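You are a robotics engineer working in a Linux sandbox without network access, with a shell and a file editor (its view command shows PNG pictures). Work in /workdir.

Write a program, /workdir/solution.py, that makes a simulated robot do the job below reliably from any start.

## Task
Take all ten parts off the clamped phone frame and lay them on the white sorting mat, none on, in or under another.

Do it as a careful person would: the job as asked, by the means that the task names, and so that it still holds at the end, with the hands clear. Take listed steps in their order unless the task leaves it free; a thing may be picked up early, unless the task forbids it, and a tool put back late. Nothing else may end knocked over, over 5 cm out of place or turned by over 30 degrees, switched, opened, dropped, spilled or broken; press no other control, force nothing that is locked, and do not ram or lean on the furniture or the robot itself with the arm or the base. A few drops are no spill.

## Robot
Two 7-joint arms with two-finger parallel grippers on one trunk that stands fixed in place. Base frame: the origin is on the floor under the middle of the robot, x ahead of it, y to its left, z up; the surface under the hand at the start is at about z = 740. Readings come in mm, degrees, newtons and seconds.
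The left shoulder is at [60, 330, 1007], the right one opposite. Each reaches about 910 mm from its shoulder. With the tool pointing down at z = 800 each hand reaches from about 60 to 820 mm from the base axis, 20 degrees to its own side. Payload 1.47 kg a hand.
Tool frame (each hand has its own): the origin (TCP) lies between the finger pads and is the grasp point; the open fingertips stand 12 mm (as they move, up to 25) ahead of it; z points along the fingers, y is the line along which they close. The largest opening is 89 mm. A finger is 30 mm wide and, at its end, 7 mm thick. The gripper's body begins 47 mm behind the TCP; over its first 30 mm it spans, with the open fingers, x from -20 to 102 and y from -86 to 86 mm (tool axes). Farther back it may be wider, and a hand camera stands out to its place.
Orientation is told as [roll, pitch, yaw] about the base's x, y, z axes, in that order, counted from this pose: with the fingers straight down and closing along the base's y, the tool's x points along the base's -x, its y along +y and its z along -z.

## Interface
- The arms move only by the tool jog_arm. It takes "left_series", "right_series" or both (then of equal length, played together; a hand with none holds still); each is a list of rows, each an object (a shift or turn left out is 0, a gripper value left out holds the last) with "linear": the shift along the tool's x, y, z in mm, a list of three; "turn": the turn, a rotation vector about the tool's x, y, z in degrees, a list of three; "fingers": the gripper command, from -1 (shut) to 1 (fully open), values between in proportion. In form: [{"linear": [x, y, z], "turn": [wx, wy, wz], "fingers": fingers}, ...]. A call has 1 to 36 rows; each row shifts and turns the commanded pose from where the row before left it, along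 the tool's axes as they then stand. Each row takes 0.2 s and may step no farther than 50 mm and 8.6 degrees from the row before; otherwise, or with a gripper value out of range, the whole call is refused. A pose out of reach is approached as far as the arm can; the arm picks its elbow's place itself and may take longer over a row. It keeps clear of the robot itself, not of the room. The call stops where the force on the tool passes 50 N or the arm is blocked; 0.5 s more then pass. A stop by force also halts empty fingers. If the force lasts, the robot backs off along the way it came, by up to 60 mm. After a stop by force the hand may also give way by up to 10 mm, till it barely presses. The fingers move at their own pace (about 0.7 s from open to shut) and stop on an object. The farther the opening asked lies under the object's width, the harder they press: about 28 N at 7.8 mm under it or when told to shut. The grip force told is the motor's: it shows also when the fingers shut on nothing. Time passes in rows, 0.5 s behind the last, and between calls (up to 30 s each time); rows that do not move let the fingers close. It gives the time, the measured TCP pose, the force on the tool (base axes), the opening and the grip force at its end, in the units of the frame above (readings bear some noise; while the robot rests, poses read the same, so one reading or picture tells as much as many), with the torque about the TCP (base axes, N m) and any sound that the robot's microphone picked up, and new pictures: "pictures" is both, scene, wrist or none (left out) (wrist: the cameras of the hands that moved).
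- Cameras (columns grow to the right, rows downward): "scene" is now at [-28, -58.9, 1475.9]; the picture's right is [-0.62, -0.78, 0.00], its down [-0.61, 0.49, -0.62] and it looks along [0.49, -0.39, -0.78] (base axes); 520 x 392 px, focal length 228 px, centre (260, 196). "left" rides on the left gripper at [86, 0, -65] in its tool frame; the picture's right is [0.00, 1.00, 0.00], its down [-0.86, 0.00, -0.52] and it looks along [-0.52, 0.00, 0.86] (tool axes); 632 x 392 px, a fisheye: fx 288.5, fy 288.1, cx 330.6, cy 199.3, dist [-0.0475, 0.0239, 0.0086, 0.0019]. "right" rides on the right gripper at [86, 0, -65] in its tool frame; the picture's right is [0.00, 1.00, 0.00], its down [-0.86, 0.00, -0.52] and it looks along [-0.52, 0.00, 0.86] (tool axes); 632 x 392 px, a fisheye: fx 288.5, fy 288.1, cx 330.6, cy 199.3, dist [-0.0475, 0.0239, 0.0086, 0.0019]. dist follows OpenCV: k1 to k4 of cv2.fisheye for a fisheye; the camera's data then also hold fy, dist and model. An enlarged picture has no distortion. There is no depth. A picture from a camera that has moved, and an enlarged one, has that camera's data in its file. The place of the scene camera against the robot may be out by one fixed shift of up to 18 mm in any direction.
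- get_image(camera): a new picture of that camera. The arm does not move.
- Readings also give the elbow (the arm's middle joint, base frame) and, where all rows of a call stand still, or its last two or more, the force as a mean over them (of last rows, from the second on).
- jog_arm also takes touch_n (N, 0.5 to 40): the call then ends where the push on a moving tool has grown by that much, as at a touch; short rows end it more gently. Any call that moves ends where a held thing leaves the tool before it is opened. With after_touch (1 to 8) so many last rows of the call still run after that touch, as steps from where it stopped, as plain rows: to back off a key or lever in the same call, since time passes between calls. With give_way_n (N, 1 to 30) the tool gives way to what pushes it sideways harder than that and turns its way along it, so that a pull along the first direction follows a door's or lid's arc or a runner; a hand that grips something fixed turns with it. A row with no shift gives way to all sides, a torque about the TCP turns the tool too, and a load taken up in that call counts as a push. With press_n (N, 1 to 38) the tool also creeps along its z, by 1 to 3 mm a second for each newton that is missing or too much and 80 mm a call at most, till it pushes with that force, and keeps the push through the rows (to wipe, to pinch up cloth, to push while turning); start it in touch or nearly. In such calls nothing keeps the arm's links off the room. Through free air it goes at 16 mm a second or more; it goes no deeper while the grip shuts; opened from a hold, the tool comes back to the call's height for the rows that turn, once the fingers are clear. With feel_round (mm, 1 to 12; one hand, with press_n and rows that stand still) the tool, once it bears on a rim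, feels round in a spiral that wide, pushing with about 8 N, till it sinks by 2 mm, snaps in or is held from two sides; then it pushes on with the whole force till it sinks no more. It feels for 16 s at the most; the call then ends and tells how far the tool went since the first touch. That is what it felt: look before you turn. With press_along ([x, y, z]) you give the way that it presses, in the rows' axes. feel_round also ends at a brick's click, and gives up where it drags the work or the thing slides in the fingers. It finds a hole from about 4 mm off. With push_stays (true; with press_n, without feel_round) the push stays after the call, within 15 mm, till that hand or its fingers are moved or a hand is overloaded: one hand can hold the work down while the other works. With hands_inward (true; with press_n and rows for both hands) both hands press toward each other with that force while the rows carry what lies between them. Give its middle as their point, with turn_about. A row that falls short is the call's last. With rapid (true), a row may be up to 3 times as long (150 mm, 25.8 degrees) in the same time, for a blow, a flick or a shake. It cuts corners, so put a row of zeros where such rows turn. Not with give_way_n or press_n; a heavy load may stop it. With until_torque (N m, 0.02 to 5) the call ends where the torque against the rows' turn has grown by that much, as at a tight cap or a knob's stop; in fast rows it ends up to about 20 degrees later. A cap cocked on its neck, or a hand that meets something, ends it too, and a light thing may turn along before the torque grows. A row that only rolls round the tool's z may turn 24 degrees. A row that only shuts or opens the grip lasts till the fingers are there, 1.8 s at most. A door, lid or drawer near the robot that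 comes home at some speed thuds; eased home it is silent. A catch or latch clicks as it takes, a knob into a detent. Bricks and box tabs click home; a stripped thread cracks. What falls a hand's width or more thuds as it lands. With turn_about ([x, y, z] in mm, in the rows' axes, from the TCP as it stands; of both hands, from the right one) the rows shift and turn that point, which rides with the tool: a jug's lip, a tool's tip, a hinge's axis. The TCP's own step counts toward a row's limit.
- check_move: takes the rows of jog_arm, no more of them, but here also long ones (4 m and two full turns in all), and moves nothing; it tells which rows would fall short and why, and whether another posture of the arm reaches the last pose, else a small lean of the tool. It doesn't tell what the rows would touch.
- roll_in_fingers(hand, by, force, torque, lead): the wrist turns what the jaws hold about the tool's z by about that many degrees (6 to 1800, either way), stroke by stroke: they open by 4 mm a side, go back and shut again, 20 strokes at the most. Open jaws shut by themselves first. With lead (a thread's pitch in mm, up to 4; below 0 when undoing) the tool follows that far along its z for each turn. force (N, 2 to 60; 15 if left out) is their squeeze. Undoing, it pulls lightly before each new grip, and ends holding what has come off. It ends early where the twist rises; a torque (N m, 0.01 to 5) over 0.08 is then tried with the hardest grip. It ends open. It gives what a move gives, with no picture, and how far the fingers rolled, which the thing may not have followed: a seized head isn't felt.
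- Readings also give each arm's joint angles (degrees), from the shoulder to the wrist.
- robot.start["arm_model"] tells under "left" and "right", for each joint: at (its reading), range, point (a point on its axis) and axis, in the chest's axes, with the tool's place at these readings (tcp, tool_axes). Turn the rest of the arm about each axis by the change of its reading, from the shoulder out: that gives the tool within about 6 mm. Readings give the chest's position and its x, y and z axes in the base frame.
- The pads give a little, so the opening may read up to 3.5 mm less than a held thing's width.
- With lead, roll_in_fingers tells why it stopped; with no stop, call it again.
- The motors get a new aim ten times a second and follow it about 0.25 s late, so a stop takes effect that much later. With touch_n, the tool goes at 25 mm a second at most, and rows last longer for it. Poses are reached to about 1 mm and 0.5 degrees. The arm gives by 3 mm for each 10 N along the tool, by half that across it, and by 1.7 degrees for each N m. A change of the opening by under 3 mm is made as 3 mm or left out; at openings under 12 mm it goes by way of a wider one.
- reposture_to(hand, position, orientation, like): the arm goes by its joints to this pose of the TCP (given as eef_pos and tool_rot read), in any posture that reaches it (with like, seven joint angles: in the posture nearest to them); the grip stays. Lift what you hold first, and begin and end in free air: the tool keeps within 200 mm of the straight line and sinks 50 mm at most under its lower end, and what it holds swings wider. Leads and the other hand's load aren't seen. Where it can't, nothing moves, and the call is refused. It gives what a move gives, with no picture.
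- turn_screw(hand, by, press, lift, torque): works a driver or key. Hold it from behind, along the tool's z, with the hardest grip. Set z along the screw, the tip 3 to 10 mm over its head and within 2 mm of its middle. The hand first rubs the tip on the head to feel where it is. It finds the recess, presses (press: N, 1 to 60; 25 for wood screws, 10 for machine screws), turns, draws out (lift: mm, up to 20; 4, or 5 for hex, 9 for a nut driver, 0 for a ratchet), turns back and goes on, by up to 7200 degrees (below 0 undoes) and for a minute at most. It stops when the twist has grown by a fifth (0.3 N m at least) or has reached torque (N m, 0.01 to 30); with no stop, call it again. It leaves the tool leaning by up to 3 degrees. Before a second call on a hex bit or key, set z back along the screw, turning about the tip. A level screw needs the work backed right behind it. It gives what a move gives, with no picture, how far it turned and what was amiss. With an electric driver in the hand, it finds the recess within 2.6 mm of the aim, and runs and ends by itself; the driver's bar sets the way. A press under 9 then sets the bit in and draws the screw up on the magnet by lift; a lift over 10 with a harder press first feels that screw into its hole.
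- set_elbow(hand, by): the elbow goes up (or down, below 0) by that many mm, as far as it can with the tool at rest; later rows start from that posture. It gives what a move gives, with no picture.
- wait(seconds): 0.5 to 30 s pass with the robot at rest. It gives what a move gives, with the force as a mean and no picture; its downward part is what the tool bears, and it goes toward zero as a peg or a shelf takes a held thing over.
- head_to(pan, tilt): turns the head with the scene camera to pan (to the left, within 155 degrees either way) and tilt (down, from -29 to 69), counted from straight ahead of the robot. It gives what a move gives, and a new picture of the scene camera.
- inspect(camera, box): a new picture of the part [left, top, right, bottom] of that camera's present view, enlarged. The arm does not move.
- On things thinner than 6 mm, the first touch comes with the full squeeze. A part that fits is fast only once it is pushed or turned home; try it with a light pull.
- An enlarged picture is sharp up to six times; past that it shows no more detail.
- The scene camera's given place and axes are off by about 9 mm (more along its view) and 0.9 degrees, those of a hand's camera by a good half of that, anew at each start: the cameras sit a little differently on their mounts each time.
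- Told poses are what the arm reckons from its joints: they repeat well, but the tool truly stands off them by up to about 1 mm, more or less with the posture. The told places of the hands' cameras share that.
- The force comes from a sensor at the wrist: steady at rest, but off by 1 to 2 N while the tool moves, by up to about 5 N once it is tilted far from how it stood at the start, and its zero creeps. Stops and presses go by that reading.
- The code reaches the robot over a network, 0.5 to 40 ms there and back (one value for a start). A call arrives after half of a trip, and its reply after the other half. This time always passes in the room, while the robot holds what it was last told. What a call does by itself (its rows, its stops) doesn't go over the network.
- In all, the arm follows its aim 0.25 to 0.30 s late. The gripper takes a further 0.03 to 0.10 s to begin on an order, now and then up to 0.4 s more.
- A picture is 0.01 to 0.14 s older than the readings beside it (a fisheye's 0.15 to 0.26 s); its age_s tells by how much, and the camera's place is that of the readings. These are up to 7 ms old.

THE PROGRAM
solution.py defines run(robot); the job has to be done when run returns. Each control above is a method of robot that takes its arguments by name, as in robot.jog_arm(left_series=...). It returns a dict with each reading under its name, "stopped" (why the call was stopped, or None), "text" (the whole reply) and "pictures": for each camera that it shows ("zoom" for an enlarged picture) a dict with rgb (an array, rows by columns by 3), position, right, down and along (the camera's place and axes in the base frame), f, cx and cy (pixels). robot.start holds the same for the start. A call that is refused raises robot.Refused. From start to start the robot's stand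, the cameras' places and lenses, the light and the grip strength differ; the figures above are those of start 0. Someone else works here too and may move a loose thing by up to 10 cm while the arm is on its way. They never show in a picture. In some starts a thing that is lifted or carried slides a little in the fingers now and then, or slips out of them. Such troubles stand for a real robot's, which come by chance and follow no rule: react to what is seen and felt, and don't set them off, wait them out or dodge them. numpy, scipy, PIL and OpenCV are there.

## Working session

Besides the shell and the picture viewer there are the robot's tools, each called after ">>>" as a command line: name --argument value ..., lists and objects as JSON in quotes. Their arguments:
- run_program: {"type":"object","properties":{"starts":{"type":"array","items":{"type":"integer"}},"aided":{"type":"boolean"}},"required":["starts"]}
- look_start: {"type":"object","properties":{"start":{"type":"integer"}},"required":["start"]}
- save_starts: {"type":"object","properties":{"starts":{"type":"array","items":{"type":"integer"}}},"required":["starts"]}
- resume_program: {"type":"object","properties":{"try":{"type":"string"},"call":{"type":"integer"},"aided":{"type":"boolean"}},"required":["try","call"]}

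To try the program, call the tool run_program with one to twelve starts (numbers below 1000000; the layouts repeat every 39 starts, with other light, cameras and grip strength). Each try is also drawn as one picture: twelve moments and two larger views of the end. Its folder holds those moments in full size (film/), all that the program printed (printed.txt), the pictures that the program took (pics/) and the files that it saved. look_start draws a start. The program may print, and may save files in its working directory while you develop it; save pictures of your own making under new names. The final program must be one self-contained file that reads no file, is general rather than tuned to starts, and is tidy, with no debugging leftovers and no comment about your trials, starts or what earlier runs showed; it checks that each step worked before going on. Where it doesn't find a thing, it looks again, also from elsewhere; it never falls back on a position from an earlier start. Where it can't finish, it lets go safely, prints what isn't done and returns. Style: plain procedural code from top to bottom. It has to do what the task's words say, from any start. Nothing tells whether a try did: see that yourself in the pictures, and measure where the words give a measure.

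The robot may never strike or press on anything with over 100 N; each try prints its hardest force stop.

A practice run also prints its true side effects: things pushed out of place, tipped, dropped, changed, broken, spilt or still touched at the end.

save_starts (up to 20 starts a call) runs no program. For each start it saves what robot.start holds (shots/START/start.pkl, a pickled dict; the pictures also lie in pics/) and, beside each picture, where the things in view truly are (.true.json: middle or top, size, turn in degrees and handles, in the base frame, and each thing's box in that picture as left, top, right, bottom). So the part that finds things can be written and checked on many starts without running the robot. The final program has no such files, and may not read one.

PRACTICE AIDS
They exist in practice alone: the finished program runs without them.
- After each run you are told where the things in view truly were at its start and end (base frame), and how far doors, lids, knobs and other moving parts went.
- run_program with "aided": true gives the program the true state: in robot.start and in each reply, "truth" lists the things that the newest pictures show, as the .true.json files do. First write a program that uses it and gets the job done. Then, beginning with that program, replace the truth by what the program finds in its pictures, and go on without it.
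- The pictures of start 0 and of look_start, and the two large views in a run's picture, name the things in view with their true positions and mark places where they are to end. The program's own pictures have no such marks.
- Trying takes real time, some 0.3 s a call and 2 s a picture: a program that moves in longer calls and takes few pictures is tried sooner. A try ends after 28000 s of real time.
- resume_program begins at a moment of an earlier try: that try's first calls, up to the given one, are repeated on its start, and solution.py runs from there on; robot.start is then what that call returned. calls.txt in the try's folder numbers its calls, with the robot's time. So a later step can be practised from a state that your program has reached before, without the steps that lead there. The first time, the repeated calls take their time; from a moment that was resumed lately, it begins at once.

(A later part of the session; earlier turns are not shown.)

```bash
cd /workdir; cat src/a_geometry.py src/b_shapes.py src/c_motion.py
```

```text
"""Take the ten parts off the clamped phone frame and lay them apart on the white mat."""
from itertools import product

import cv2
import numpy as np
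from scipy.ndimage import minimum_filter1d
from scipy.optimize import least_squares
from scipy.spatial.transform import Rotation

BENCH_Z = 740.0
UP = np.array([0.0, 0.0, 1.0])
TOOL_DOWN = np.diag([-1.0, 1.0, -1.0])
FULL_OPENING = 88.9
FINGER_THICKNESS = 7.2
TIP_ROUNDING = 2.0
MOST_TRIES = 12


# ---------------------------------------------------------------- poses

def turn(vector):
    """Rotation matrices from rotation vectors in degrees."""
    return Rotation.from_rotvec(np.asarray(vector, float), degrees=True).as_matrix()


def turn_vector(matrix):
    return Rotation.from_matrix(matrix).as_rotvec(degrees=True)


def spin(angle):
    return turn([0.0, 0.0, angle])


def unit(vector):
    return vector / np.maximum(np.linalg.norm(vector, axis=-1, keepdims=True), 1e-9)


def make_pose(axes, origin):
    pose = np.eye(4)
    pose[:3, :3] = axes
    pose[:3, 3] = origin
    return pose


def shifted(pose, shift):
    return make_pose(pose[:3, :3], pose[:3, 3] + shift)


def nudge(change, pivot):
    """The motion that turns about the pivot by change[3:] and shifts by change[:3]."""
    axes = turn(change[3:])
    return make_pose(axes, pivot - axes @ pivot + change[:3])


def to_world(pose, points):
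    return np.asarray(points, float) @ pose[:3, :3].T + pose[:3, 3]


def to_local(pose, points):
    return (np.asarray(points, float) - pose[:3, 3]) @ pose[:3, :3]


def heading(vector):
    return np.degrees(np.arctan2(vector[1], vector[0]))


def wrap(angle):
    return (angle + 180.0) % 360.0 - 180.0


# ---------------------------------------------------------------- what the things look like

def block(x0, x1, y0, y1, z0, z1, colour, corner=0.0):
    """An upright prism with rounded corners; with no height it is a printed mark."""
    angles = np.radians(np.add.outer([0, 90, 180, 270], np.linspace(0, 90, 4)))
    hubs = np.array([[x1, y1], [x0, y1], [x0, y0], [x1, y0]]) - corner * np.array([[1, 1], [-1, 1], [-1, -1], [1, -1]])
    outline = (hubs[:, None] + corner * np.stack([np.cos(angles), np.sin(angles)], -1)).reshape(-1, 2)
    outline = outline[np.linalg.norm(outline - np.roll(outline, -1, 0), axis=1) > 1e-3]
    sides = unit(np.roll(outline, -1, 0) - outline) @ [[0, -1, 0], [1, 0, 0]]
    top, bottom = (np.c_[outline, np.full(len(outline), z)] for z in (z1, z0))
    return {"top": top, "bottom": bottom, "solid": z1 > z0, "colour": colour, "corner": corner,
            "box": np.array([[x0, y0, z0], [x1, y1, z1]], float), "normals": np.vstack([UP, -UP, sides]),
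            "offsets": np.r_[z1, -z0, np.sum(sides * top, axis=1)]}


def disc(x, y, radius, z0, z1, colour):
    return block(x - radius, x + radius, y - radius, y + radius, z0, z1, colour, radius)


def edge_samples(blocks, spacing):
    """Points on the edges of the blocks, and the edges' directions there."""
    points, directions = [], []
    for piece in blocks:
        top, bottom = piece["top"], piece["bottom"]
        edges = list(zip(top, np.roll(top, -1, 0)))
        if piece["solid"]:
            edges += zip(bottom, np.roll(bottom, -1, 0))
            edges += zip(bottom, top) if not piece["corner"] else []
        travelled = 0.0
        for a, b in edges:
            length = np.linalg.norm(b - a)
            count = int((travelled + length) / spacing + 0.5) - int(travelled / spacing + 0.5)
            travelled += length
            points += [a + (b - a) * (k + 0.5) / count for k in range(count)]
            directions += [(b - a) / length] * count
    return np.array(points), np.array(directions)


def make_thing(name, blocks, spacing, pose):
    points, directions = edge_samples(blocks, spacing)
    corners = np.vstack([piece[level] for piece in blocks if piece["solid"] or len(blocks) == 1
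                         for level in ("top", "bottom")])
    return {"name": name, "blocks": blocks, "points": points, "directions": directions, "pose": pose,
            "corners": corners, "box": np.array([corners.min(0), corners.max(0)])}


def outline_of(thing):
    return to_world(thing["pose"], thing["corners"])


def middle_of(thing):
    return to_world(thing["pose"], thing["box"].mean(0))


# Each part, from the top down: its seat in the frame (along, across, underside above the bench) and its blocks.
PARTS = {
    "loudspeaker": ((-62, 16, 25.8), [
        block(-8.5, 8.5, -14, 14, 0, 4.8, "black"), block(-5.8, 5.8, -10.2, 10.2, 5.1, 5.1, "metal")]),
    "ribbon connector": ((-11, -7, 25.8), [
        block(-55.5, -44.5, -5.5, 5.5, 0, 3, "metal"), block(44.5, 55.5, -5.5, 5.5, 0, 3, "metal"),
        block(-44.5, 44.5, -5, 5, 2, 2.7, "orange")]),
    "antenna cover": ((36, 17, 25.8), [
        block(-16, 16, -13, 13, 0, 4, "black"), block(-13.9, -12, -7.8, 8.9, 4.1, 4.1, "yellow"),
        block(-12, 2.2, 7, 8.9, 4.1, 4.1, "yellow"), block(2.2, 4.1, -0.9, 8.9, 4.1, 4.1, "yellow"),
        block(4.1, 12.9, -0.9, 1, 4.1, 4.1, "yellow")]),
    "battery": ((-17, 0, 21.6), [
        block(-28, 28, -31, 31, 0, 5, "black"), block(22.4, 27.5, -29.7, 29.7, 5.4, 5.4, "yellow"),
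        block(-23.8, 2.9, -26.2, -14.1, 5.6, 5.6, "metal")]),
    "main board": ((36, 0, 22.8), [
        block(-17, 17, -30, 30, 0, 1.2, "green"), block(-16.5, 16.5, -28.5, -13.8, 1.2, 3, "metal"),
        block(-16.5, 16.5, 3, 28.8, 1.2, 3, "metal"), block(-2.5, 8.5, -12.5, -1.5, 1.2, 3, "black")]),
    "charging board": ((-62, 7, 22.8), [
        block(-9, 9, -23, 23, 0, 1.2, "blue"), block(-8.6, 8.6, -6, 22, 1.2, 3, "metal"),
        block(-4.5, 6.5, -19.5, -8.5, 1.2, 3, "black")]),
    "vibration motor": ((-62, -27, 21.6), [
        disc(0, 0, 5, 0, 4.2, "metal"), disc(0, 0, 4, 4.3, 4.3, "red")]),
    "large camera": ((67, 22, 21.6), [
        block(-6.5, 6.5, -6.5, 6.5, 0, 6, "metal"), disc(0, 0, 5.4, 6, 7.7, "black"),
        disc(0, 0, 2.6, 8, 8, "blue")]),
    "small camera": ((67, -21, 21.6), [
        block(-4.5, 4.5, -4.5, 4.5, 0, 4.5, "metal"), disc(0, 0, 3.7, 4.5, 6.1, "black"),
        disc(0, 0, 1.9, 6.4, 6.4, "blue")]),
    "earpiece": ((67, 0, 21.6), [
        block(-4.5, 4.5, -6.5, 6.5, 0, 4.5, "black"), block(-3.2, 3.2, -4.8, 4.8, 4.7, 4.7, "metal")]),
}
FRAME = [block(-108, 108, -54, 54, 6, 16, "black", 6), block(-79, 79, -39, 39, 16, 21.6, "metal", 8),
         block(-76, 76, 37, 39, 21.6, 24, "black"), block(-76, 76, -39, -37, 21.6, 24, "black"),
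         block(77, 79, -36, 36, 21.6, 24, "black"), block(-79, -77, -36, 36, 21.6, 24, "black"),
         block(80.3, 91.4, -23, 23, 16, 23, "metal"), block(-91.4, -80.3, -23, 23, 16, 23, "metal"),
         disc(97, 0, 4, 16, 20.2, "metal"), disc(-97, 0, 4, 16, 20.2, "metal")]
BOARD = [block(-135, 135, -85, 85, 0, 6, "blue", 10)]
BENCH = [block(-900, 900, -900, 900, -20, 0, "metal")]
MAT = [block(-135, 135, -130, 130, 0, 0, "white", 10)]


def bracket_blocks():
    """The low brackets at the corners of the seats in the frame's floor."""
    blocks = []
    for (x, y, z), pieces in PARTS.values():
        half = pieces[0]["box"][1, :2]
        arm = np.clip(0.3 * half.min(), 2.5, 8.0)
        for way in ([1, 1], [1, -1], [-1, 1], [-1, -1]) if z < 24 else ():
            for inward in ([arm, -0.5], [-0.5, arm]):
                low, high = np.sort([x, y] + np.array([half - inward, half + 1.3]) * way, axis=0)
                blocks.append(block(low[0], high[0], low[1], high[1], 21.6, z + 1.1, "metal"))
    return blocks


def finger_blocks(opening):
    """The two fingers and their knuckles, in the tool's frame."""
    tip = tip_length(opening)
    return [block(-15, 15, *sorted([way * opening / 2, way * (opening / 2 + thickness)]), -50, tip - back, "black")
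            for way in (-1, 1) for thickness, back in ((7.2, 0), (15, 15), (45, 30))]


# ---------------------------------------------------------------- moving the arm

def read_tool(reading, hand="right"):
    axes = Rotation.from_euler("xyz", reading[hand + "_tool_rot"], degrees=True).as_matrix()
    return make_pose(axes @ TOOL_DOWN, reading[hand + "_eef_pos"])


def tip_length(opening):
    """How far the fingertips stand ahead of the TCP; they swing on 55 mm links."""
    return np.sqrt(55.0 ** 2 - (opening / 2 - 9.0) ** 2) - 29.7


def finger_command(opening):
    return -1.0 if opening <= 0 else float(min((opening + 0.3) / (FULL_OPENING / 2) - 1, 1.0))


def tool_axes(yaw, lean):
    """Tool axes from a yaw and a lean, which is a level rotation vector."""
    return turn(lean) @ spin(yaw) @ TOOL_DOWN


def yaw_and_lean(axes):
    pointing = axes[:, 2]
    lean = unit(np.cross(-UP, pointing)) * np.degrees(np.arccos(np.clip(-pointing[2], -1, 1)))
    return heading((turn(-lean) @ axes @ TOOL_DOWN)[:, 0]), lean


def outward(job, point):
    """The level direction from the right shoulder to a point."""
    return unit((np.asarray(point, float) - job["shoulder"]) * [1, 1, 0])


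def arm_strain(job, axes, origins):
    """0 where the right arm holds these tool poses at ease, rising to 1 at its limits."""
    pointing = axes[:, 2]
    hub = np.atleast_2d(origins) - 247.0 * pointing - job["shoulder"]
    offset = unit(hub - np.outer(hub @ pointing, pointing))
    wrist = hub - 76.0 * offset
    span = np.linalg.norm(wrist, axis=1)
    along = unit(wrist)
    rise = unit(UP - along[:, 2:] * along)
    near = np.clip((span ** 2 + 297.7 ** 2 - 351.2 ** 2) / (2 * span), -297.7, 297.7)
    elbow = along * near[:, None] + rise * np.sqrt(297.7 ** 2 - near ** 2)[:, None]
    forearm = unit(wrist - elbow)
    bend = np.degrees(np.arctan2(np.sum(forearm * offset, axis=1), forearm @ pointing)) + 12.7
    roll = np.degrees(np.arccos(np.clip(offset @ axes[:, 0], -1, 1)))
    return np.maximum.reduce([(span - 615.0) / 26.0, (230.0 - span) / 60.0, (40.0 - bend) / 22.0,
                              (roll - 105.0) / 35.0, np.zeros(len(span))])


def note_reply(job, reply):
    job["reading"] = reply
    job["tool"] = read_tool(reply)
    job["opening"] = reply["right_width"]


def path_to(job, goal, step, level=False):
    """Poses from the commanded one to the goal, turning the way that the wrist has room for.

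    With level, the lean turns along with the hand, so that what it holds stays level.
    """
    start = job["command"]
    yaw, lean = yaw_and_lean(start[:3, :3])
    goal_yaw, goal_lean = yaw_and_lean(goal[:3, :3])
    swing = wrap(heading(outward(job, goal[:3, 3])) - heading(outward(job, start[:3, 3])))
    wrist = job["reading"]["right_joint angles"][6] + swing
    change = wrap(goal_yaw - yaw)
    if abs(change) > 25:
        change = min((change - 360, change, change + 360), key=lambda way: abs(wrist - way))
    shift, tilt = goal[:3, 3] - start[:3, 3], spin(-change * level) @ goal_lean - lean
    count = int(max(np.linalg.norm(shift) / step, np.hypot(change, np.linalg.norm(tilt)) / 7.0)) + 1
    return [make_pose(tool_axes(yaw + change * s, spin(change * level * s) @ (lean + tilt * s)), start[:3, 3] + shift * s)
            for s in np.arange(1, count + 1) / count]


def follow(job, path, opening=None, **options):
    """Jog the right hand through the poses; tells why it stopped early, or None."""
    for first in range(0, len(path), 36):
        poses, rows = [job["command"]], []
        for goal in path[first:first + 36]:
            linear = np.round(to_local(poses[-1], goal[:3, 3]), 1)
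            angles = np.round(turn_vector(poses[-1][:3, :3].T @ goal[:3, :3]), 1)
            rows.append({"linear": linear.tolist(), "turn": angles.tolist()})
            poses.append(poses[-1] @ make_pose(turn(angles), linear))
        if opening is not None:
            rows[0]["fingers"] = finger_command(opening)
        reply = job["robot"].jog_arm(right_series=rows, **options)
        note_reply(job, reply)
        stopped = reply["stopped"] or ("out of reach" if "out of reach" in reply["text"] else None)
        miss = job["tool"][:3, 3] - poses[-1][:3, 3]
        twist = turn_vector(job["tool"][:3, :3] @ poses[-1][:3, :3].T)
        if stopped or np.linalg.norm(miss) > 6 or np.linalg.norm(twist) > 3:
            job["command"] = job["tool"]
        elif np.linalg.norm(reply["right_force"]) > 2:
            job["command"] = poses[-1]
        else:
            job["command"] = make_pose(turn(0.3 * twist) @ poses[-1][:3, :3], poses[-1][:3, 3] + 0.3 * miss)
        if stopped:
            return stopped
    return None


def move(job, goal, step=40.0, level=False, **options):
    return follow(job, path_to(job, goal, step, level), **options)


def set_opening(job, opening):
    note_reply(job, job["robot"].jog_arm(right_series=[{"fingers": finger_command(opening)}]))


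def backed(tool, distance):
    return shifted(tool, -distance * tool[:3, 2])


def above_things(job, tool):
    """The pose drawn back along the fingers till it clears everything on the bench."""
    return backed(tool, max(job["bench"]["pose"][2, 3] + 80 - tool[2, 3], 0) / -tool[2, 2])


def travel(job, goal, opening):
    """Take the empty hand to the goal through free air, and let it come to rest."""
    clear = above_things(job, job["command"])
    if clear[2, 3] > job["command"][2, 3] + 3:
        move(job, clear, 12)
    stopped = move(job, goal, opening=opening)
    if job["reading"]["right_elbow"][2] < job["shoulder"][2] + 20:
        note_reply(job, job["robot"].set_elbow(hand="right", by=200))
    note_reply(job, job["robot"].wait(seconds=0.6))
    return stopped


def settle(job, goal, tolerance):
    """Go to the goal, and take out what the readings show of a sideways miss."""
    stopped = move(job, goal, 10, touch_n=6)
    for _ in range(4):
        miss = to_local(job["tool"], goal[:3, 3])
        if stopped or abs(miss[1]) < tolerance and abs(miss[0]) < 0.8:
            break
        stopped = move(job, shifted(job["command"], 0.8 * job["tool"][:3, :3] @ miss))
    return stopped


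def swing_left_arm_aside(job):
    """Turn the left arm about its shoulder, out of the right arm's way."""
    tool = read_tool(job["reading"], "left")
    shoulder = job["shoulder"] * [1, -1, 1]
    angle = 25 - heading(tool[:3, 3] - shoulder)
    if angle > 1:
        count = int(angle / 4) + 1
        stride = np.linalg.inv(tool) @ nudge([0, 0, 0, 0, 0, angle / count], shoulder) @ tool
        row = {"linear": stride[:3, 3].tolist(), "turn": turn_vector(stride[:3, :3]).tolist()}
        job["robot"].jog_arm(left_series=[row] * count)
```

```bash
cd /workdir; cat src/e_plan.py
```

```text
# ---------------------------------------------------------------- planning a grip and a spot on the mat

HAND_CORNERS = np.array([[x, y, -47.0] for x, y in ((102, 45), (102, -45), (-20, 86), (-20, -86), (30, 86), (30, -86))])
AWAY = np.r_[np.arange(0.25, 14, 0.5), np.arange(15, 45, 2.0)]
SLACKS = {0.6: 0.0, 1.2: 1.6, 2.0: 2.4, 3.0: 2.8}


def surroundings(job, part):
    others = [other for other in job["parts"] if other is not part and other["place"] != "lost"]
    return [job["bench"], job["board"], job["frame"], job["brackets"], *others]


def lies_on(upper, lower):
    return hidden([lower], middle_of(lower) - 1e4 * UP, to_world(upper["pose"], upper["points"]) - 1.5 * UP).any()


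def fingertips(opening):
    reach = opening / 2 + FINGER_THICKNESS
    return np.array([[x, y, tip_length(opening)] for x in (-15, 0, 15) for y in (-reach, reach)])


def depth_map(things, frame, xs, ys):
    """How far along the frame's z the first surface lies, for rows of y and columns of x."""
    depth = np.full((len(ys), len(xs)), 99.0)
    grid = np.stack([*np.meshgrid(xs, ys), 0 * depth], -1)
    for thing in things:
        pose = np.linalg.inv(frame) @ thing["pose"]
        for piece in (piece for piece in thing["blocks"] if piece["solid"]):
            corners = to_world(pose, np.vstack([piece["top"], piece["bottom"]]))
            low, high = corners.min(0), corners.max(0)
            window = np.ix_((ys > low[1]) & (ys < high[1]), (xs > low[0]) & (xs < high[0]))
            if depth[window].size:
                enter, leave = crossing(piece, to_local(pose, grid[window]), pose[2, :3])
                depth[window] = np.minimum(depth[window], np.where(enter < leave, enter, 99.0))
    return depth


def height_map(things, grid):
    top = make_pose(np.diag([1.0, 1.0, -1.0]), (BENCH_Z + 80) * UP)
    return (top[2, 3] - depth_map(things, top, grid[0, :, 0], grid[:, 0, 1])).astype(np.float32)


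def hull_points(part):
    """Points on the part's solid blocks, counted from its middle."""
    points = []
    for piece in (piece for piece in part["blocks"] if piece["solid"]):
        middle = piece["box"].mean(0)
        low, high = middle + (piece["box"] - middle) * [[0.72 if piece["corner"] else 1] * 2 + [1]]
        points += product(*(np.linspace(a, b, int((b - a) / 7) + 2) for a, b in zip(low, high)))
    return np.array(points) - part["box"].mean(0)


def resting_heights(hull, axes, middles, heights, grid):
    """How high the middles lie when the part, so turned, is let down on what is there."""
    offsets = hull.astype(np.float32) @ axes.transpose(0, 2, 1).astype(np.float32)
    cells = ((middles[:, None, :2] + offsets[..., :2] - grid[0, 0, :2]) / (grid[0, 1, 0] - grid[0, 0, 0])).round()
    return (sample(heights, cells)[..., 0] - offsets[..., 2]).max(1)


def free_depth(depth, start, end):
    """How deep the tips can go at each x, where the fingers sweep from start to end off the part's two sides."""
    into_round = np.maximum(start - AWAY, AWAY - end).clip(-TIP_ROUNDING, 0) + TIP_ROUNDING
    recess = TIP_ROUNDING - np.sqrt(TIP_ROUNDING ** 2 - into_round ** 2)
    recess = np.where(AWAY > end, 15 + 0.8 * (AWAY - end - 7).clip(0), np.where(AWAY < start, 99, recess))
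    return minimum_filter1d((depth + np.tile(recess, 2)[:, None]).min(0), 61)


def side_faces(part, axis, way):
    """Points round the faces that a pad may press on one side of the part; film is left out."""
    faces = []
    for piece in part["blocks"]:
        box = piece["box"].copy()
        if np.ptp(box[:, 2]) > 1 and abs(box[way, axis] - part["box"][way, axis]) < 0.6:
            box[:, :2] += np.array([[1], [-1]]) * piece["corner"] * (0.3 if axis == 2 else 1.0)
            box[:, axis] = piece["box"][way, axis]
            ticks = [np.linspace(low, high, int(2 * (high - low)) + 1) for low, high in box.T]
            grid = np.stack(np.meshgrid(*ticks), -1).reshape(-1, 3)
            faces.append(grid[np.isclose(grid[:, None], box).any(1).sum(1) > 1])
    return np.vstack(faces)


def resting_pose(part):
    """The part's pose, turned level about its middle."""
    axes = part["pose"][:3, :3]
    upper = axes[:, np.abs(axes[2]).argmax()]
    tilt = unit(np.cross(upper * np.sign(upper[2]), UP)) * np.degrees(np.arccos(min(abs(upper[2]), 1)))
    return nudge(np.r_[0, 0, 0, tilt], middle_of(part)) @ part["pose"]


def best_grip(part, things, axes, faces, lean):
    """The best place for fingers held in these axes: the tool's pose, its slack and merit, or None.

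    The rounded tips ride over a low side; leaning fingers bite it better, with their corners.
    """
    frame = make_pose(axes, middle_of(part))
    sides = sorted((to_local(frame, face) for face in faces), key=lambda side: side[:, 1].mean())
    near, far = sides[0][:, 1].min(), sides[1][:, 1].max()
    span = np.abs(np.vstack(sides)[:, 0]).max()
    xs = np.arange(-span - 31, span + 31, 0.5)
    depth = depth_map(things, frame, xs, np.r_[near - AWAY, far + AWAY])
    between = [np.abs(side[:, 0] - xs[:, None]) < 15 for side in sides]
    shoulder = np.max([np.where(inside, side[:, 2], 99).min(1) for inside, side in zip(between, sides)], axis=0)
    underside = outline_of(part)[:, 2].min() - frame[2, 3]
    best = None
    for slack, bonus in SLACKS.items():
        limit = free_depth(depth, 0, FINGER_THICKNESS + 2 * slack)
        bears = (free_depth(depth, slack, FINGER_THICKNESS + slack) < limit + 0.4) & (limit < shoulder + 5.5)
        tip = np.where(bears, limit, np.minimum(limit - 0.5, shoulder + 5))
        pressed = [inside & (side[:, 2] < tip[:, None] - TIP_ROUNDING) for inside, side in zip(between, sides)]
        offsets = [np.linalg.norm((side @ axes.T)[:, :2] - (side[:, 1:2] * axes[:2, 1]), axis=1) for side in sides]
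        lever = np.max([np.where(touch, offset, 99).min(1) for touch, offset in zip(pressed, offsets)], axis=0)
        patch = np.min([touch.sum(1) for touch in pressed], axis=0) / 2
        hang = underside - (xs * axes[2, 0] - 15 * abs(axes[2, 0]) + tip * axes[2, 2])
        overlap = tip - shoulder
        bite = overlap + 0.04 * min(abs(lean), 20) - 0.4
        merit = (bonus + np.interp(bite, [2.1, 2.5, 3, 4.5], [-5, -1, 1, 1.8]) + 0.1 * np.minimum(patch, 10)
                 - 0.4 * np.sqrt((lever - np.min(offsets[0])).clip(0)) - 0.4 * (hang - 1).clip(0) - 0.01 * np.abs(xs))
        merit = minimum_filter1d(np.where((bite > 2.1) & (np.abs(xs) < span + 15), merit, -99), 7)
        k = merit.argmax()
        if merit[k] > (best["merit"] if best else -99) and far - near + 2 * slack < FULL_OPENING - 2:
            origin = to_world(frame, [xs[k], (near + far) / 2, tip[k] - tip_length(far - near)])
            best = {"tool": make_pose(axes, origin), "width": far - near, "slack": slack, "bears": bears[k],
                    "overlap": overlap[k], "merit": merit[k]}
    return best


def hand_cost(job, axes, origins):
    """What it costs to hold the hand there: infinite out of reach, or where its body would come too low."""
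    strain = arm_strain(job, axes, origins)
    lowest = np.atleast_2d(origins)[:, 2] + (HAND_CORNERS @ axes[2]).min()
    return np.where((strain < 1) & (lowest > job["bench"]["pose"][2, 3] + 36), 2 * strain ** 2, np.inf)


def possible_grips(job, part):
    """Grips on the part as it lies, the best for each closing line, lean and camera side."""
    things = surroundings(job, part)
    grips = {}
    for twist in (0, 30, 60) if part["blocks"][0]["corner"] else (0,):
        turned = dict(part, pose=part["pose"] @ make_pose(spin(twist), 0))
        own = turned["pose"][:3, :3]
        upright = np.abs(own[2]).argmax()
        down = -own[:, upright] * np.sign(own[2, upright])
        for axis in (axis for axis in range(3) if axis != upright and np.ptp(part["box"][:, axis]) < 80):
            faces = [to_world(turned["pose"], side_faces(part, axis, way)) for way in (0, 1)]
            square = np.column_stack([np.cross(own[:, axis], down), own[:, axis], down])
            for lean, roll in product((0, 8, -8, 15, -15, 22, -22, 30, -30, 40, -40), (0, 2.5, -2.5, 4.5, -4.5)):
                axes = square @ turn([roll, 0, 0]) @ turn([0, lean, 0])
                rough = middle_of(part) - 24 * axes[:, 2] + 6 * UP
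                flips = [flip for flip in (0, 180) if np.isfinite(hand_cost(job, axes @ spin(flip), rough)[0])]
                grip = best_grip(turned, things, axes, faces, lean) if flips else None
                for flip in flips if grip else ():
                    tool = grip["tool"] @ make_pose(spin(flip), 0)
                    kind = twist, axis, lean
                    merit = (grip["merit"] - hand_cost(job, tool[:3, :3], tool[:3, 3])[0] - 0.02 * abs(lean)
                             - 0.1 * abs(roll) - 1.5 * part["failed"].count(kind))
                    if merit > grips.get((kind, flip), {"merit": -99})["merit"]:
                        grips[kind, flip] = dict(grip, kind=kind, merit=merit, hold=np.linalg.inv(part["pose"]) @ tool)
    return sorted(grips.values(), key=lambda grip: -grip["merit"])


def room_on_mat(job, part):
    """A map of the mat, a pixel to the millimetre, of the distances to the other parts and to the mat's border."""
    half = job["mat"]["box"][1, :2]
    free = np.ones((2 * half[::-1]).astype(int), np.uint8)
    for other in job["parts"]:
        if other is not part and other["place"] != "lost":
            corners = to_local(job["mat"]["pose"], outline_of(other))[:, :2] + half
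            cv2.fillConvexPoly(free, cv2.convexHull(corners.round().astype(np.int32)), 0)
    x, y = np.meshgrid(*(length - np.abs(np.arange(2 * length) - length) for length in half))
    return np.dstack([cv2.distanceTransform(free, cv2.DIST_L2, 5).clip(0, 99), np.minimum(x, y) - 1]).astype(np.float32)


def best_spot(job, part, grip, room):
    """Where to lay the part so held: its pose on the mat and the cost, which is infinite without room."""
    mat, middle, level = job["mat"], middle_of(part), resting_pose(part)
    spots = to_world(mat["pose"], level_grid([0, 0, 0], 120, 8).reshape(-1, 3))
    square = heading(mat["pose"][:, 0]) - heading(level[:, np.abs(level[2, :3]).argmin()])
    shape = np.vstack([part["corners"], part["points"][::8]])
    tips = to_world(grip["hold"], fingertips(grip["width"] + 8))
    distance = np.linalg.norm(spots - job["frame"]["pose"][:3, 3], axis=1)
    outwards = np.cross(outward(job, mat["pose"][:3, 3]), UP)
    best = None, np.inf
    for yaw, tilt in product(range(0, 360, 45), (0, 8, 16, 24)):
        pose = shifted(nudge(np.r_[0, 0, 0, tilt * outwards], middle) @ nudge([0, 0, 0, 0, 0, square + yaw], middle)
                       @ level, -middle)
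        body, fingers, tool = to_world(pose, shape), to_world(pose, tips), pose @ grip["hold"]
        places = spots - min(body[:, 2].min(), fingers[:, 2].min()) * UP
        cost = hand_cost(job, tool[:3, :3], places + tool[:3, 3] + 8 * UP)
        if np.isinf(cost).all():
            continue
        (gap, border), (finger_gap, _) = (
            sample(room, to_local(mat["pose"], spots[:, None] + points)[..., :2] + mat["box"][1, :2]).min(1).T
            for points in (body, fingers))
        fall = places[0, 2] - spots[0, 2] - np.abs(level[2, :3]) @ np.ptp(part["box"], axis=0) / 2
        cost += (0.3 * fall + 0.04 * tilt + 0.3 * (yaw % 90 > 0) + 0.08 * (24 - gap).clip(0)
                 + 0.08 * (24 - border).clip(0) + 0.05 * (12 - finger_gap).clip(0) - 0.003 * distance)
        cost[(gap < 9) | (border < 10) | (finger_gap < 5)] = np.inf
        if cost.min() < best[1]:
            best = shifted(pose, places[cost.argmin()]), cost.min()
    return best


def plan_transfer(job, part):
    """The best grip together with its spot on the mat, or None."""
    room = room_on_mat(job, part)
    best = None
    for grip in possible_grips(job, part)[:20]:
        if best is None or grip["merit"] + 1.3 > best["merit"]:
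            spot, cost = best_spot(job, part, grip, room)
            if grip["merit"] - cost > (best["merit"] if best else -99):
                best = dict(grip, spot=spot, merit=grip["merit"] - cost)
    return best


def plan_slide(job, part):
    """Where to put the shut fingertips on a hemmed-in part and which way to slide it, or None."""
    middle, hull = middle_of(part), hull_points(part)
    grid = level_grid(middle, 100, 1.0)
    heights = height_map(surroundings(job, part), grid)
    crowding = cv2.GaussianBlur(heights, (0, 0), 12)
    top = np.r_[middle[:2], outline_of(part)[:, 2].max()]
    best = None, np.inf
    for yaw, flip in product(range(0, 360, 15), (0, 180)):
        way = spin(yaw)[:, 0]
        path = middle + np.outer(np.arange(4, 26, 2), way)
        rise = resting_heights(hull, np.tile(part["pose"][:3, :3], (len(path), 1, 1)), path, heights, grid).max() - middle[2]
        axes = tool_axes(yaw + flip, 22 * np.cross(UP, way))
        tool = make_pose(axes, top - axes @ [13 * np.sign(way @ axes[:, 0]), 0, tip_length(0)])
        cost = (3 * max(rise, 0.5) + sample(crowding, (path[-1:] - grid[0, 0])[:, :2])[0, 0]
                + hand_cost(job, axes, [tool[:3, 3], tool[:3, 3] + 24 * way]).max() + 2 * part["failed"].count(yaw // 45))
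        if cost < best[1]:
            best = {"tool": tool, "shift": 24 * way, "kind": yaw // 45}, cost
    return best[0]
```

```bash
cd /workdir; cat src/g_search.py src/h_work.py
```

```text
# ---------------------------------------------------------------- finding a part that got away

BOX_TURNS = Rotation.create_group("O").as_matrix()
OCTANTS = np.array(list(product((-1, 1), repeat=3)))


def changes(now, before, mount, grid):
    """How far, from 0 to 1, two views from one place differ at each point of the grid."""
    pixels = [project(view, mount, grid) for view in (now, before)]
    shown = in_picture(now, pixels[0]) & in_picture(before, pixels[1])
    new, old = sample(now["shades"], pixels[0]), sample(before["shades"], pixels[1])
    new -= np.median((new - old)[shown], axis=0) if shown.any() else 0
    differs = np.maximum(new - cv2.dilate(old, np.ones((3, 3))), cv2.erode(old, np.ones((3, 3))) - new).max(2)
    differs = cv2.GaussianBlur(differs.clip(0, 0.2) * shown, (0, 0), 1.5)
    return cv2.dilate(((differs - 0.02) / 0.06).clip(0, 1), np.ones((5, 5)))


def remember(job, part):
    """Note where the part surely lay, and how the bench looked then."""
    part.update(was=middle_of(part), before=job["overview"], missed=[])


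def likely_places(job, part, pairs):
    """Where the part's outline shows in pairs of a new and an old view, above all where they differ or it lay."""
    upright = dict(part, pose=make_pose(np.eye(3), -part["box"].mean(0)))
    found = []
    for (now, before), height in product(pairs, (8, 28)):
        grid = level_grid([*now["aim"][:2], job["bench"]["pose"][2, 3] + height], 180, 1.0)
        near = np.linalg.norm((grid - part["was"])[..., :2], axis=2) < np.linalg.norm(part["box"][1]) + 2
        weight = np.maximum(changes(now, before, job["mount"], grid), 0.2 + 0.6 * near)
        weight /= 1 + np.sum((grid - middle_of(part)) ** 2, axis=2) / 250 ** 2
        weight *= np.linalg.norm((grid - job["shoulder"])[..., :2], axis=2) > 220
        field = edge_field(now, job["mount"], grid) * weight[..., None].astype(np.float32)
        eye = (now["camera"] @ job["mount"])[:3, 3]
        found += [{"score": score, "pose": make_pose(spin(yaw), place), "sight": (place - eye) / (place - eye)[2]}
                  for score, place, yaw in match_from_above(field, grid, [upright], np.zeros(3), -99)]
    places = []
    for place in sorted(found, key=lambda place: -place["score"]):
        offsets = [other["pose"][:3, 3] - place["pose"][:3, 3] for other in places]
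        if all(np.linalg.norm(offset - offset[2] * place["sight"]) > 7 for offset in offsets):
            places.append(place)
    return places


def edge_agreement(part, axes, middles, fields, grid, stride):
    """For many poses of the part, by how much its edges agree better than chance with the fields seen from each eye."""
    own = (part["points"] - part["box"].mean(0))[::stride].astype(np.float32)
    visible = np.array([~hidden([dict(part, pose=np.eye(4))], corner * [500, 500, 1000], part["points"][::stride])
                        for corner in OCTANTS])
    turned = axes.transpose(0, 2, 1).astype(np.float32)
    offsets, directions = own @ turned, part["directions"][::stride].astype(np.float32) @ turned
    total = 0.0
    for eye, field in fields:
        rays = offsets + (middles - eye)[:, None].astype(np.float32)
        slant = rays[..., :2] / rays[..., 2:]
        found = sample(field, (slant * np.float32(grid[0, 0, 2] - eye[2]) + np.float32(eye - grid[0, 0])[:2]) / 0.4)
        x, y = np.moveaxis(directions[..., :2] - slant * directions[..., 2:], -1, 0)
        length = np.sqrt(x * x + y * y) + 1e-6
        agreement = (found[..., 0] * (y * y - x * x) - found[..., 1] * 2 * x * y) / length - 0.25 * length
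        total += np.sum(agreement * visible[((eye - middles)[:, None] @ axes > 0)[:, 0] @ [4, 2, 1]], axis=1)
    return total / len(own) / len(fields)


def fit_part(job, part, views, place):
    """The part's best pose near a place, and its merit; bred from many poses that rest on what is there."""
    things, hull = surroundings(job, part), hull_points(part)
    radius = np.linalg.norm(hull, axis=1).max()
    grid = level_grid(place["pose"][:3, 3], radius + 35, 0.4)
    heights = cv2.erode(height_map(things, grid), np.ones((5, 5)))
    fields = [((view["camera"] @ job["mount"])[:3, 3], edge_field(view, job["mount"], grid)) for view in views]

    def merits(axes, middles, blur, stride):
        blurred = [(eye, cv2.GaussianBlur(field, (0, 0), blur / 0.4)) for eye, field in fields]
        blurred = [(eye, field / (np.linalg.norm(field, axis=2, keepdims=True) + 0.3)) for eye, field in blurred]
        gap = middles[:, 2] - resting_heights(hull, axes, middles, heights, grid)
        tilt = np.sort(np.abs(axes[:, 2]))[:, 1]
        return edge_agreement(part, axes, middles, blurred, grid, stride) - 0.03 * (np.abs(gap) - 1).clip(0) - 0.03 * tilt

    random = np.random.default_rng(part["tries"])
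    lying = BOX_TURNS[np.abs(BOX_TURNS[:, 2]) @ np.ptp(part["box"], axis=0) < 14]
    count, degrees = 20000, 57 / radius
    tilts = random.normal(size=(count, 3)) * [1, 1, 0] * random.choice([0, 0, 5, 18], (count, 1))
    yaws = np.outer(random.normal(size=count) * 2.5 * degrees, UP)
    axes = turn(tilts) @ turn(yaws) @ place["pose"][:3, :3] @ lying[random.integers(len(lying), size=count)]
    middles = place["pose"][:3, 3] + random.normal(size=(count, 3)) * [2, 2, 0]
    for _ in range(2):
        middles += np.outer(resting_heights(hull, axes, middles, heights, grid) - middles[:, 2], place["sight"])
    brood = 1
    for blur, keep in ((1.2, 300), (1.0, 150), (0.8, 80), (0.6, 40), (0.4, 20), (0.3, 8)):
        score = merits(axes, middles, blur, len(part["points"]) // 90 + 1)
        best = np.arange(0, len(score), brood) + score.reshape(-1, brood).argmax(1)
        brood = 40
        best = np.repeat(best[np.argsort(-score[best])[:keep]], brood)
        jitter = random.normal(size=(len(best), 6)) * blur * np.tile(np.linspace(0, 1, brood), keep)[:, None]
        axes, middles = turn(jitter[:, 3:] * degrees) @ axes[best], middles[best] + jitter[:, :3]
    poses = []
    for turned, middle in zip(axes[::brood], middles[::brood]):
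        guess = dict(part, pose=make_pose(turned, middle - turned @ part["box"].mean(0)))
        poses.append(fit_edges(views, job["mount"], [guess], things, [1, 1, 1, *[degrees] * 3], (4, 3, 2))[0] @ guess["pose"])
    poses = np.array(poses)
    score = merits(poses[:, :3, :3], (poses @ [*part["box"].mean(0), 1])[:, :3], 0.3, 1)
    return poses[score.argmax()], score.max()


def set_at_rest(job, part):
    """Put a part that was just found into its seat, or flat on what it lies on, if it is that near to either."""
    level = dict(part, pose=resting_pose(part))
    grid = level_grid(middle_of(part), 70, 0.5)
    height = resting_heights(hull_points(part), level["pose"][None, :3, :3], middle_of(part)[None],
                             height_map(surroundings(job, part), grid), grid)[0]
    level["pose"] = shifted(level["pose"], (height - middle_of(part)[2]) * UP)
    seated = dict(part, pose=job["frame"]["pose"] @ make_pose(np.eye(3), PARTS[part["name"]][0]))
    part["place"] = "loose"
    for option, place in ((level, "loose"), (seated, "seat")):
        apart = np.linalg.norm((outline_of(part)[:, None] - outline_of(option)) * [0.5, 0.5, 1], axis=2)
        if apart.min(1).max() < 0.8:
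            part.update(pose=option["pose"], place=place)


def lies_well(job, part):
    """Whether the part lies on the mat itself, well inside it and apart from the others."""
    points = to_local(job["mat"]["pose"], to_world(part["pose"], np.vstack([part["corners"], part["points"]])))
    gap, border = sample(room_on_mat(job, part), points[:, :2] + job["mat"]["box"][1, :2]).min(0)
    tilt = np.sort(np.abs(part["pose"][2, :3]))[1]
    return gap > 3 and border > 6 and points[:, 2].min() < 1.5 and (tilt < 0.2 or part["blocks"][0]["corner"] > 0)


def look_closely(job, point, radius, first_yaw):
    views = []
    for yaw in (0, 85, 170):
        hover_over(job, point, 90, first_yaw + yaw)
        views.append(look(job, point, radius))
    return views


def credit(job, part):
    """What speaks for the part lying as it is noted: a change in the overview there, and no empty grip there so far."""
    middle = middle_of(part)
    grid = level_grid(middle, 80, 1.0)
    cells = (to_world(part["pose"], part["points"]) - grid[0, 0])[:, :2]
    changed = max(sample(changes(now, before, job["mount"], grid), cells).mean()
                  for now, before in zip(job["overview"], part["before"]))
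    elsewhere = np.linalg.norm(middle - part["was"]) > np.linalg.norm(part["box"][1])
    return 0.12 * changed * elsewhere - 0.04 * sum(np.linalg.norm(middle - empty) < 5 for empty in part["missed"])


def locate(job, part):
    """Find a part that got away: first where the overview has changed, then farther round."""
    radius = np.linalg.norm(part["box"][1]) + 40
    last = middle_of(part) * [1, 1, 0] + job["bench"]["pose"][2, 3] * UP
    best = None, 0.0
    for wider, enough in ((False, 0.17), (True, 0.1)):
        pairs = zip(job["overview"], part["before"])
        if wider:
            around = [last + spin(angle) @ outward(job, last) * 130 for angle in (0, 110, -110)]
            pairs = [*zip(job["overview"], job["first overview"]), *((view, view) for view in look_over(job, around))]
        for place in likely_places(job, part, pairs)[:8 if wider else 4]:
            views = look_closely(job, place["pose"][:3, 3], radius, 75 + 20 * ((part["tries"] + wider) % 3))
            pose, merit = fit_part(job, part, views, place)
            best = max(best, (pose, merit + credit(job, dict(part, pose=pose))), key=lambda fit: fit[1])
            if best[1] > 0.23:
                break
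        if best[1] > enough:
            part["pose"] = best[0]
            set_at_rest(job, part)
            return True
    return False


def take_first_overview(job):
    """Picture the mat and the frame, and note by how much the frame seems displaced from up there."""
    job["first overview"] = job["overview"] = look_over(job, job["lookouts"])
    job["skew"] = refit(job, job["overview"][1], frame_group(job), [], 6)[0]


def take_overview(job):
    """Picture the mat and the frame again, and follow them if they have been moved."""
    job["overview"] = mat_view, frame_view = look_over(job, job["lookouts"])
    mat_support = fit_edges([mat_view], job["mount"], [job["mat"]], [job["frame"]], 2 * ON_BENCH, (6, 4, 3, 2))[2]
    motion, support = refit(job, frame_view, moved(frame_group(job), job["skew"]), [], 6)
    if support > 0.25 and mat_support > 0.15:
        shift_frame(job, np.linalg.inv(job["skew"]) @ motion @ job["skew"])
    elif find_frame(job) and find_mat(job):
        take_first_overview(job)


def check_parts(job):
    """Look over the bench, make sure of the parts on the mat, and find those that are not where they should be."""
    take_overview(job)
    for part in job["parts"]:
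        if part["place"] == "mat":
            motion, _, support = fit_edges(job["overview"][:1], job["mount"], [part], [], [3, 3, 0, 0, 0, 5], (8, 5, 3, 2))
            part.update(pose=motion @ part["pose"], place="lost" if support < 0.25 else "mat")
        if part["place"] in ("seat", "mat"):
            remember(job, part)
    for part in sorted(job["parts"], key=lambda part: -len(part["points"])):
        if part["place"] == "lost" and part["tries"] < MOST_TRIES:
            part["tries"] += 0 if locate(job, part) else 4
    for part in job["parts"]:
        if part["place"] in ("mat", "loose"):
            part["place"] = "mat" if lies_well(job, part) else "loose"


# ---------------------------------------------------------------- moving one part

def holding(job, grip):
    return abs(job["opening"] - grip["width"] + 1) < 3


def aim_at(job, part, grip):
    """Hover before the part and correct its place from a picture; tells whether it lies as expected."""
    travel(job, above_things(job, backed(part["pose"] @ grip["hold"], 30)), grip["width"] + 20)
    view = look(job, middle_of(part), 70)
    group = frame_group(job) if part["place"] == "seat" else [part]
    others = [other for other in job["parts"] if other["place"] == "loose" and other is not part]
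    motion, support = refit(job, view, group, others, 2.5)
    if support < 0.2:
        return False
    if part["place"] == "seat":
        shift_frame(job, motion)
    else:
        part["pose"] = motion @ part["pose"]
    return True


def lower_fingers(job, part, grip):
    """Lower the open fingers round the part; tells whether they got far enough down."""
    tool = part["pose"] @ grip["hold"]
    set_opening(job, grip["width"] + 2 * grip["slack"])
    if settle(job, backed(tool, grip["overlap"] + 3), 0.15 + 0.1 * grip["slack"]):
        return False
    job["idle force"] = job["reading"]["right_force"][2]
    extension = (tip_length(grip["width"]) - tip_length(job["opening"])) * grip["bears"]
    for _ in range(3):
        short = to_local(job["tool"], tool[:3, 3])[2] + extension
        touched = move(job, backed(job["command"], -short - 1.5 * grip["bears"]), 1.0, touch_n=1.5)
        short = to_local(job["tool"], tool[:3, 3])[2] + extension
        if short < (0.8 if touched else 0.4):
            break
    return short < grip["overlap"] - 1


def take_hold(job, part, grip):
    """Shut the fingers and ease the part up; if they pinch something fixed along with it, grip again a little higher."""
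    for _ in range(4):
        set_opening(job, 0)
        if job["opening"] < grip["width"] - 4:
            return False
        grip["hold"] = np.linalg.inv(part["pose"]) @ job["tool"]
        start, bearing = job["tool"], max(job["reading"]["right_force"][2] - job["idle force"], 0)
        move(job, shifted(job["command"], 7 * UP), 1.5, touch_n=min(bearing + 3.5, 20))
        if job["reading"]["right_force"][2] > job["idle force"] - 2:
            return holding(job, grip)
        set_opening(job, job["opening"] + 2 * grip["slack"])
        job["command"] = job["tool"]
        move(job, shifted(start, 0.8 * UP))
    return False


def carry(job, part, grip):
    """Bring the held part over its spot and set it down; gives False if it got away."""
    goal = grip["spot"] @ grip["hold"]
    height = 40 + 0.05 * np.ptp(part["box"], axis=0).max()
    rise = max(job["bench"]["pose"][2, 3] + height - outline_of(part)[:, 2].min(), 12)
    for pose, step in ((shifted(part["pose"] @ grip["hold"], rise * UP), 6), (shifted(goal, height * UP), 16),
                       (shifted(goal, 14 * UP), 8)):
        move(job, pose, step, level=True)
        if not holding(job, grip):
            return False
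    if not move(job, shifted(goal, 3 * UP), 2.5, touch_n=2.5):
        move(job, shifted(goal, -3 * UP), 1.2, touch_n=2)
    return holding(job, grip)


def transfer(job, part, grip):
    """Try to move the part to its spot. It is then noted as on the mat, or as lost and to be looked for."""
    part["tries"] += 1
    if not aim_at(job, part, grip):
        part["failed"].append(grip["kind"])
        part["place"] = "seat" if part["place"] == "seat" else "lost"
        return
    part["place"] = "lost"
    if not (lower_fingers(job, part, grip) and take_hold(job, part, grip)):
        part["failed"].append(grip["kind"])
        part["missed"].append(middle_of(part))
        set_opening(job, max(job["opening"], grip["width"]) + 2 * grip["slack"])
        return
    remember(job, part)
    done = carry(job, part, grip)
    part["pose"] = job["tool"] @ np.linalg.inv(grip["hold"])
    if done:
        part.update(pose=resting_pose(part), place="mat")
        part["pose"][2, 3] += job["mat"]["pose"][2, 3] - outline_of(part)[:, 2].min()
    set_opening(job, max(grip["width"] + 7, 14))


def slide_clear(job, part):
    """Slide a part that the fingers can't get round into the open, pressing lightly on its top."""
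    part["tries"] += 2
    slide = plan_slide(job, part)
    if slide:
        remember(job, part)
        part["failed"].append(slide["kind"])
        travel(job, above_things(job, slide["tool"]), 0)
        if not settle(job, backed(slide["tool"], 5), 1) and move(job, backed(job["command"], -9), 1.0, touch_n=1.5):
            move(job, shifted(job["command"], slide["shift"]), 3, press_n=3)
            job["command"] = job["tool"]
        part["place"] = "lost"


def next_transfer(job, waiting):
    """The next part to move, with its grip: the first free one that is easy to take, or else the easiest."""
    present = [part for part in job["parts"] if part["place"] != "lost"]
    for load in range(len(present)):
        plans = []
        for part in waiting:
            if sum(lies_on(other, part) for other in present if other is not part) == load:
                grip = plan_transfer(job, part)
                if grip and grip["merit"] > 2:
                    return part, grip
                plans += [(part, grip)] if grip else []
        if plans:
            return max(plans, key=lambda plan: plan[1]["merit"])
    return None


def start_job(robot):
    lens = make_view(robot.start["pictures"]["right"])
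    job = {"robot": robot, "lens": lens, "mount": np.eye(4), "calibrated": False,
           "shoulder": np.add(robot.start["chest position"], robot.start["arm_model"]["right"]["point"][0])}
    note_reply(job, robot.start)
    job["command"] = job["tool"]
    job["camera_on_tool"] = np.linalg.inv(job["tool"]) @ lens["camera"]
    level = make_pose(np.eye(3), BENCH_Z * UP)
    for name, blocks, spacing in (("bench", BENCH, 500), ("board", BOARD, 5), ("mat", MAT, 5), ("frame", FRAME, 2.5),
                                  ("brackets", bracket_blocks(), 5)):
        job[name] = make_thing(name, blocks, spacing, level)
    job["parts"] = [dict(make_thing(name, blocks, 1.5, shifted(level, seat)), place="seat", tries=0, failed=[])
                    for name, (seat, blocks) in PARTS.items()]
    return job


def survey(job):
    """Find the board, the frame and the mat, and learn how the hand camera sits; tells whether all that worked."""
    swing_left_arm_aside(job)
    if not find_board(job):
        return False
    shift_frame(job, job["board"]["pose"] @ np.linalg.inv(job["frame"]["pose"]))
    if not (any(find_frame(job) and calibrate(job, height) for height in (100, 130, 85)) and find_mat(job)):
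        return False
    centre_camera_on_fingers(job)
    take_first_overview(job)
    for part in job["parts"]:
        remember(job, part)
    return True


def sort_parts(job):
    """Move part after part and check the result each time, till nothing more can be done."""
    while True:
        waiting = [part for part in job["parts"] if part["place"] != "mat" and part["tries"] < MOST_TRIES]
        if not waiting:
            return
        plan = next_transfer(job, [part for part in waiting if part["place"] != "lost"])
        if plan:
            transfer(job, *plan)
        elif waiting[0]["place"] != "lost":
            slide_clear(job, waiting[0])
        check_parts(job)


def let_go_safely(job):
    """Lower whatever the hand holds till it touches, let go of it, and lift the hand clear."""
    job["command"] = job["tool"]
    if job["reading"]["right_grip_force"] > 5 and job["opening"] > 3:
        move(job, shifted(job["tool"], (job["bench"]["pose"][2, 3] - job["tool"][2, 3]) * UP), 3, touch_n=2)
        set_opening(job, job["opening"] + 8)
    move(job, above_things(job, job["command"]), 12)


def run(robot):
    job = start_job(robot)
    try:
        if survey(job):
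            sort_parts(job)
        else:
            print("The work board, the phone frame or the mat was not found.")
    except robot.Refused as refusal:
        print("The robot refused a step:", refusal)
        let_go_safely(job)
    left = [part["name"] for part in job["parts"] if part["place"] != "mat"]
    print("Not laid on the mat: " + ", ".join(left) if left else "All ten parts lie apart on the mat.")
```

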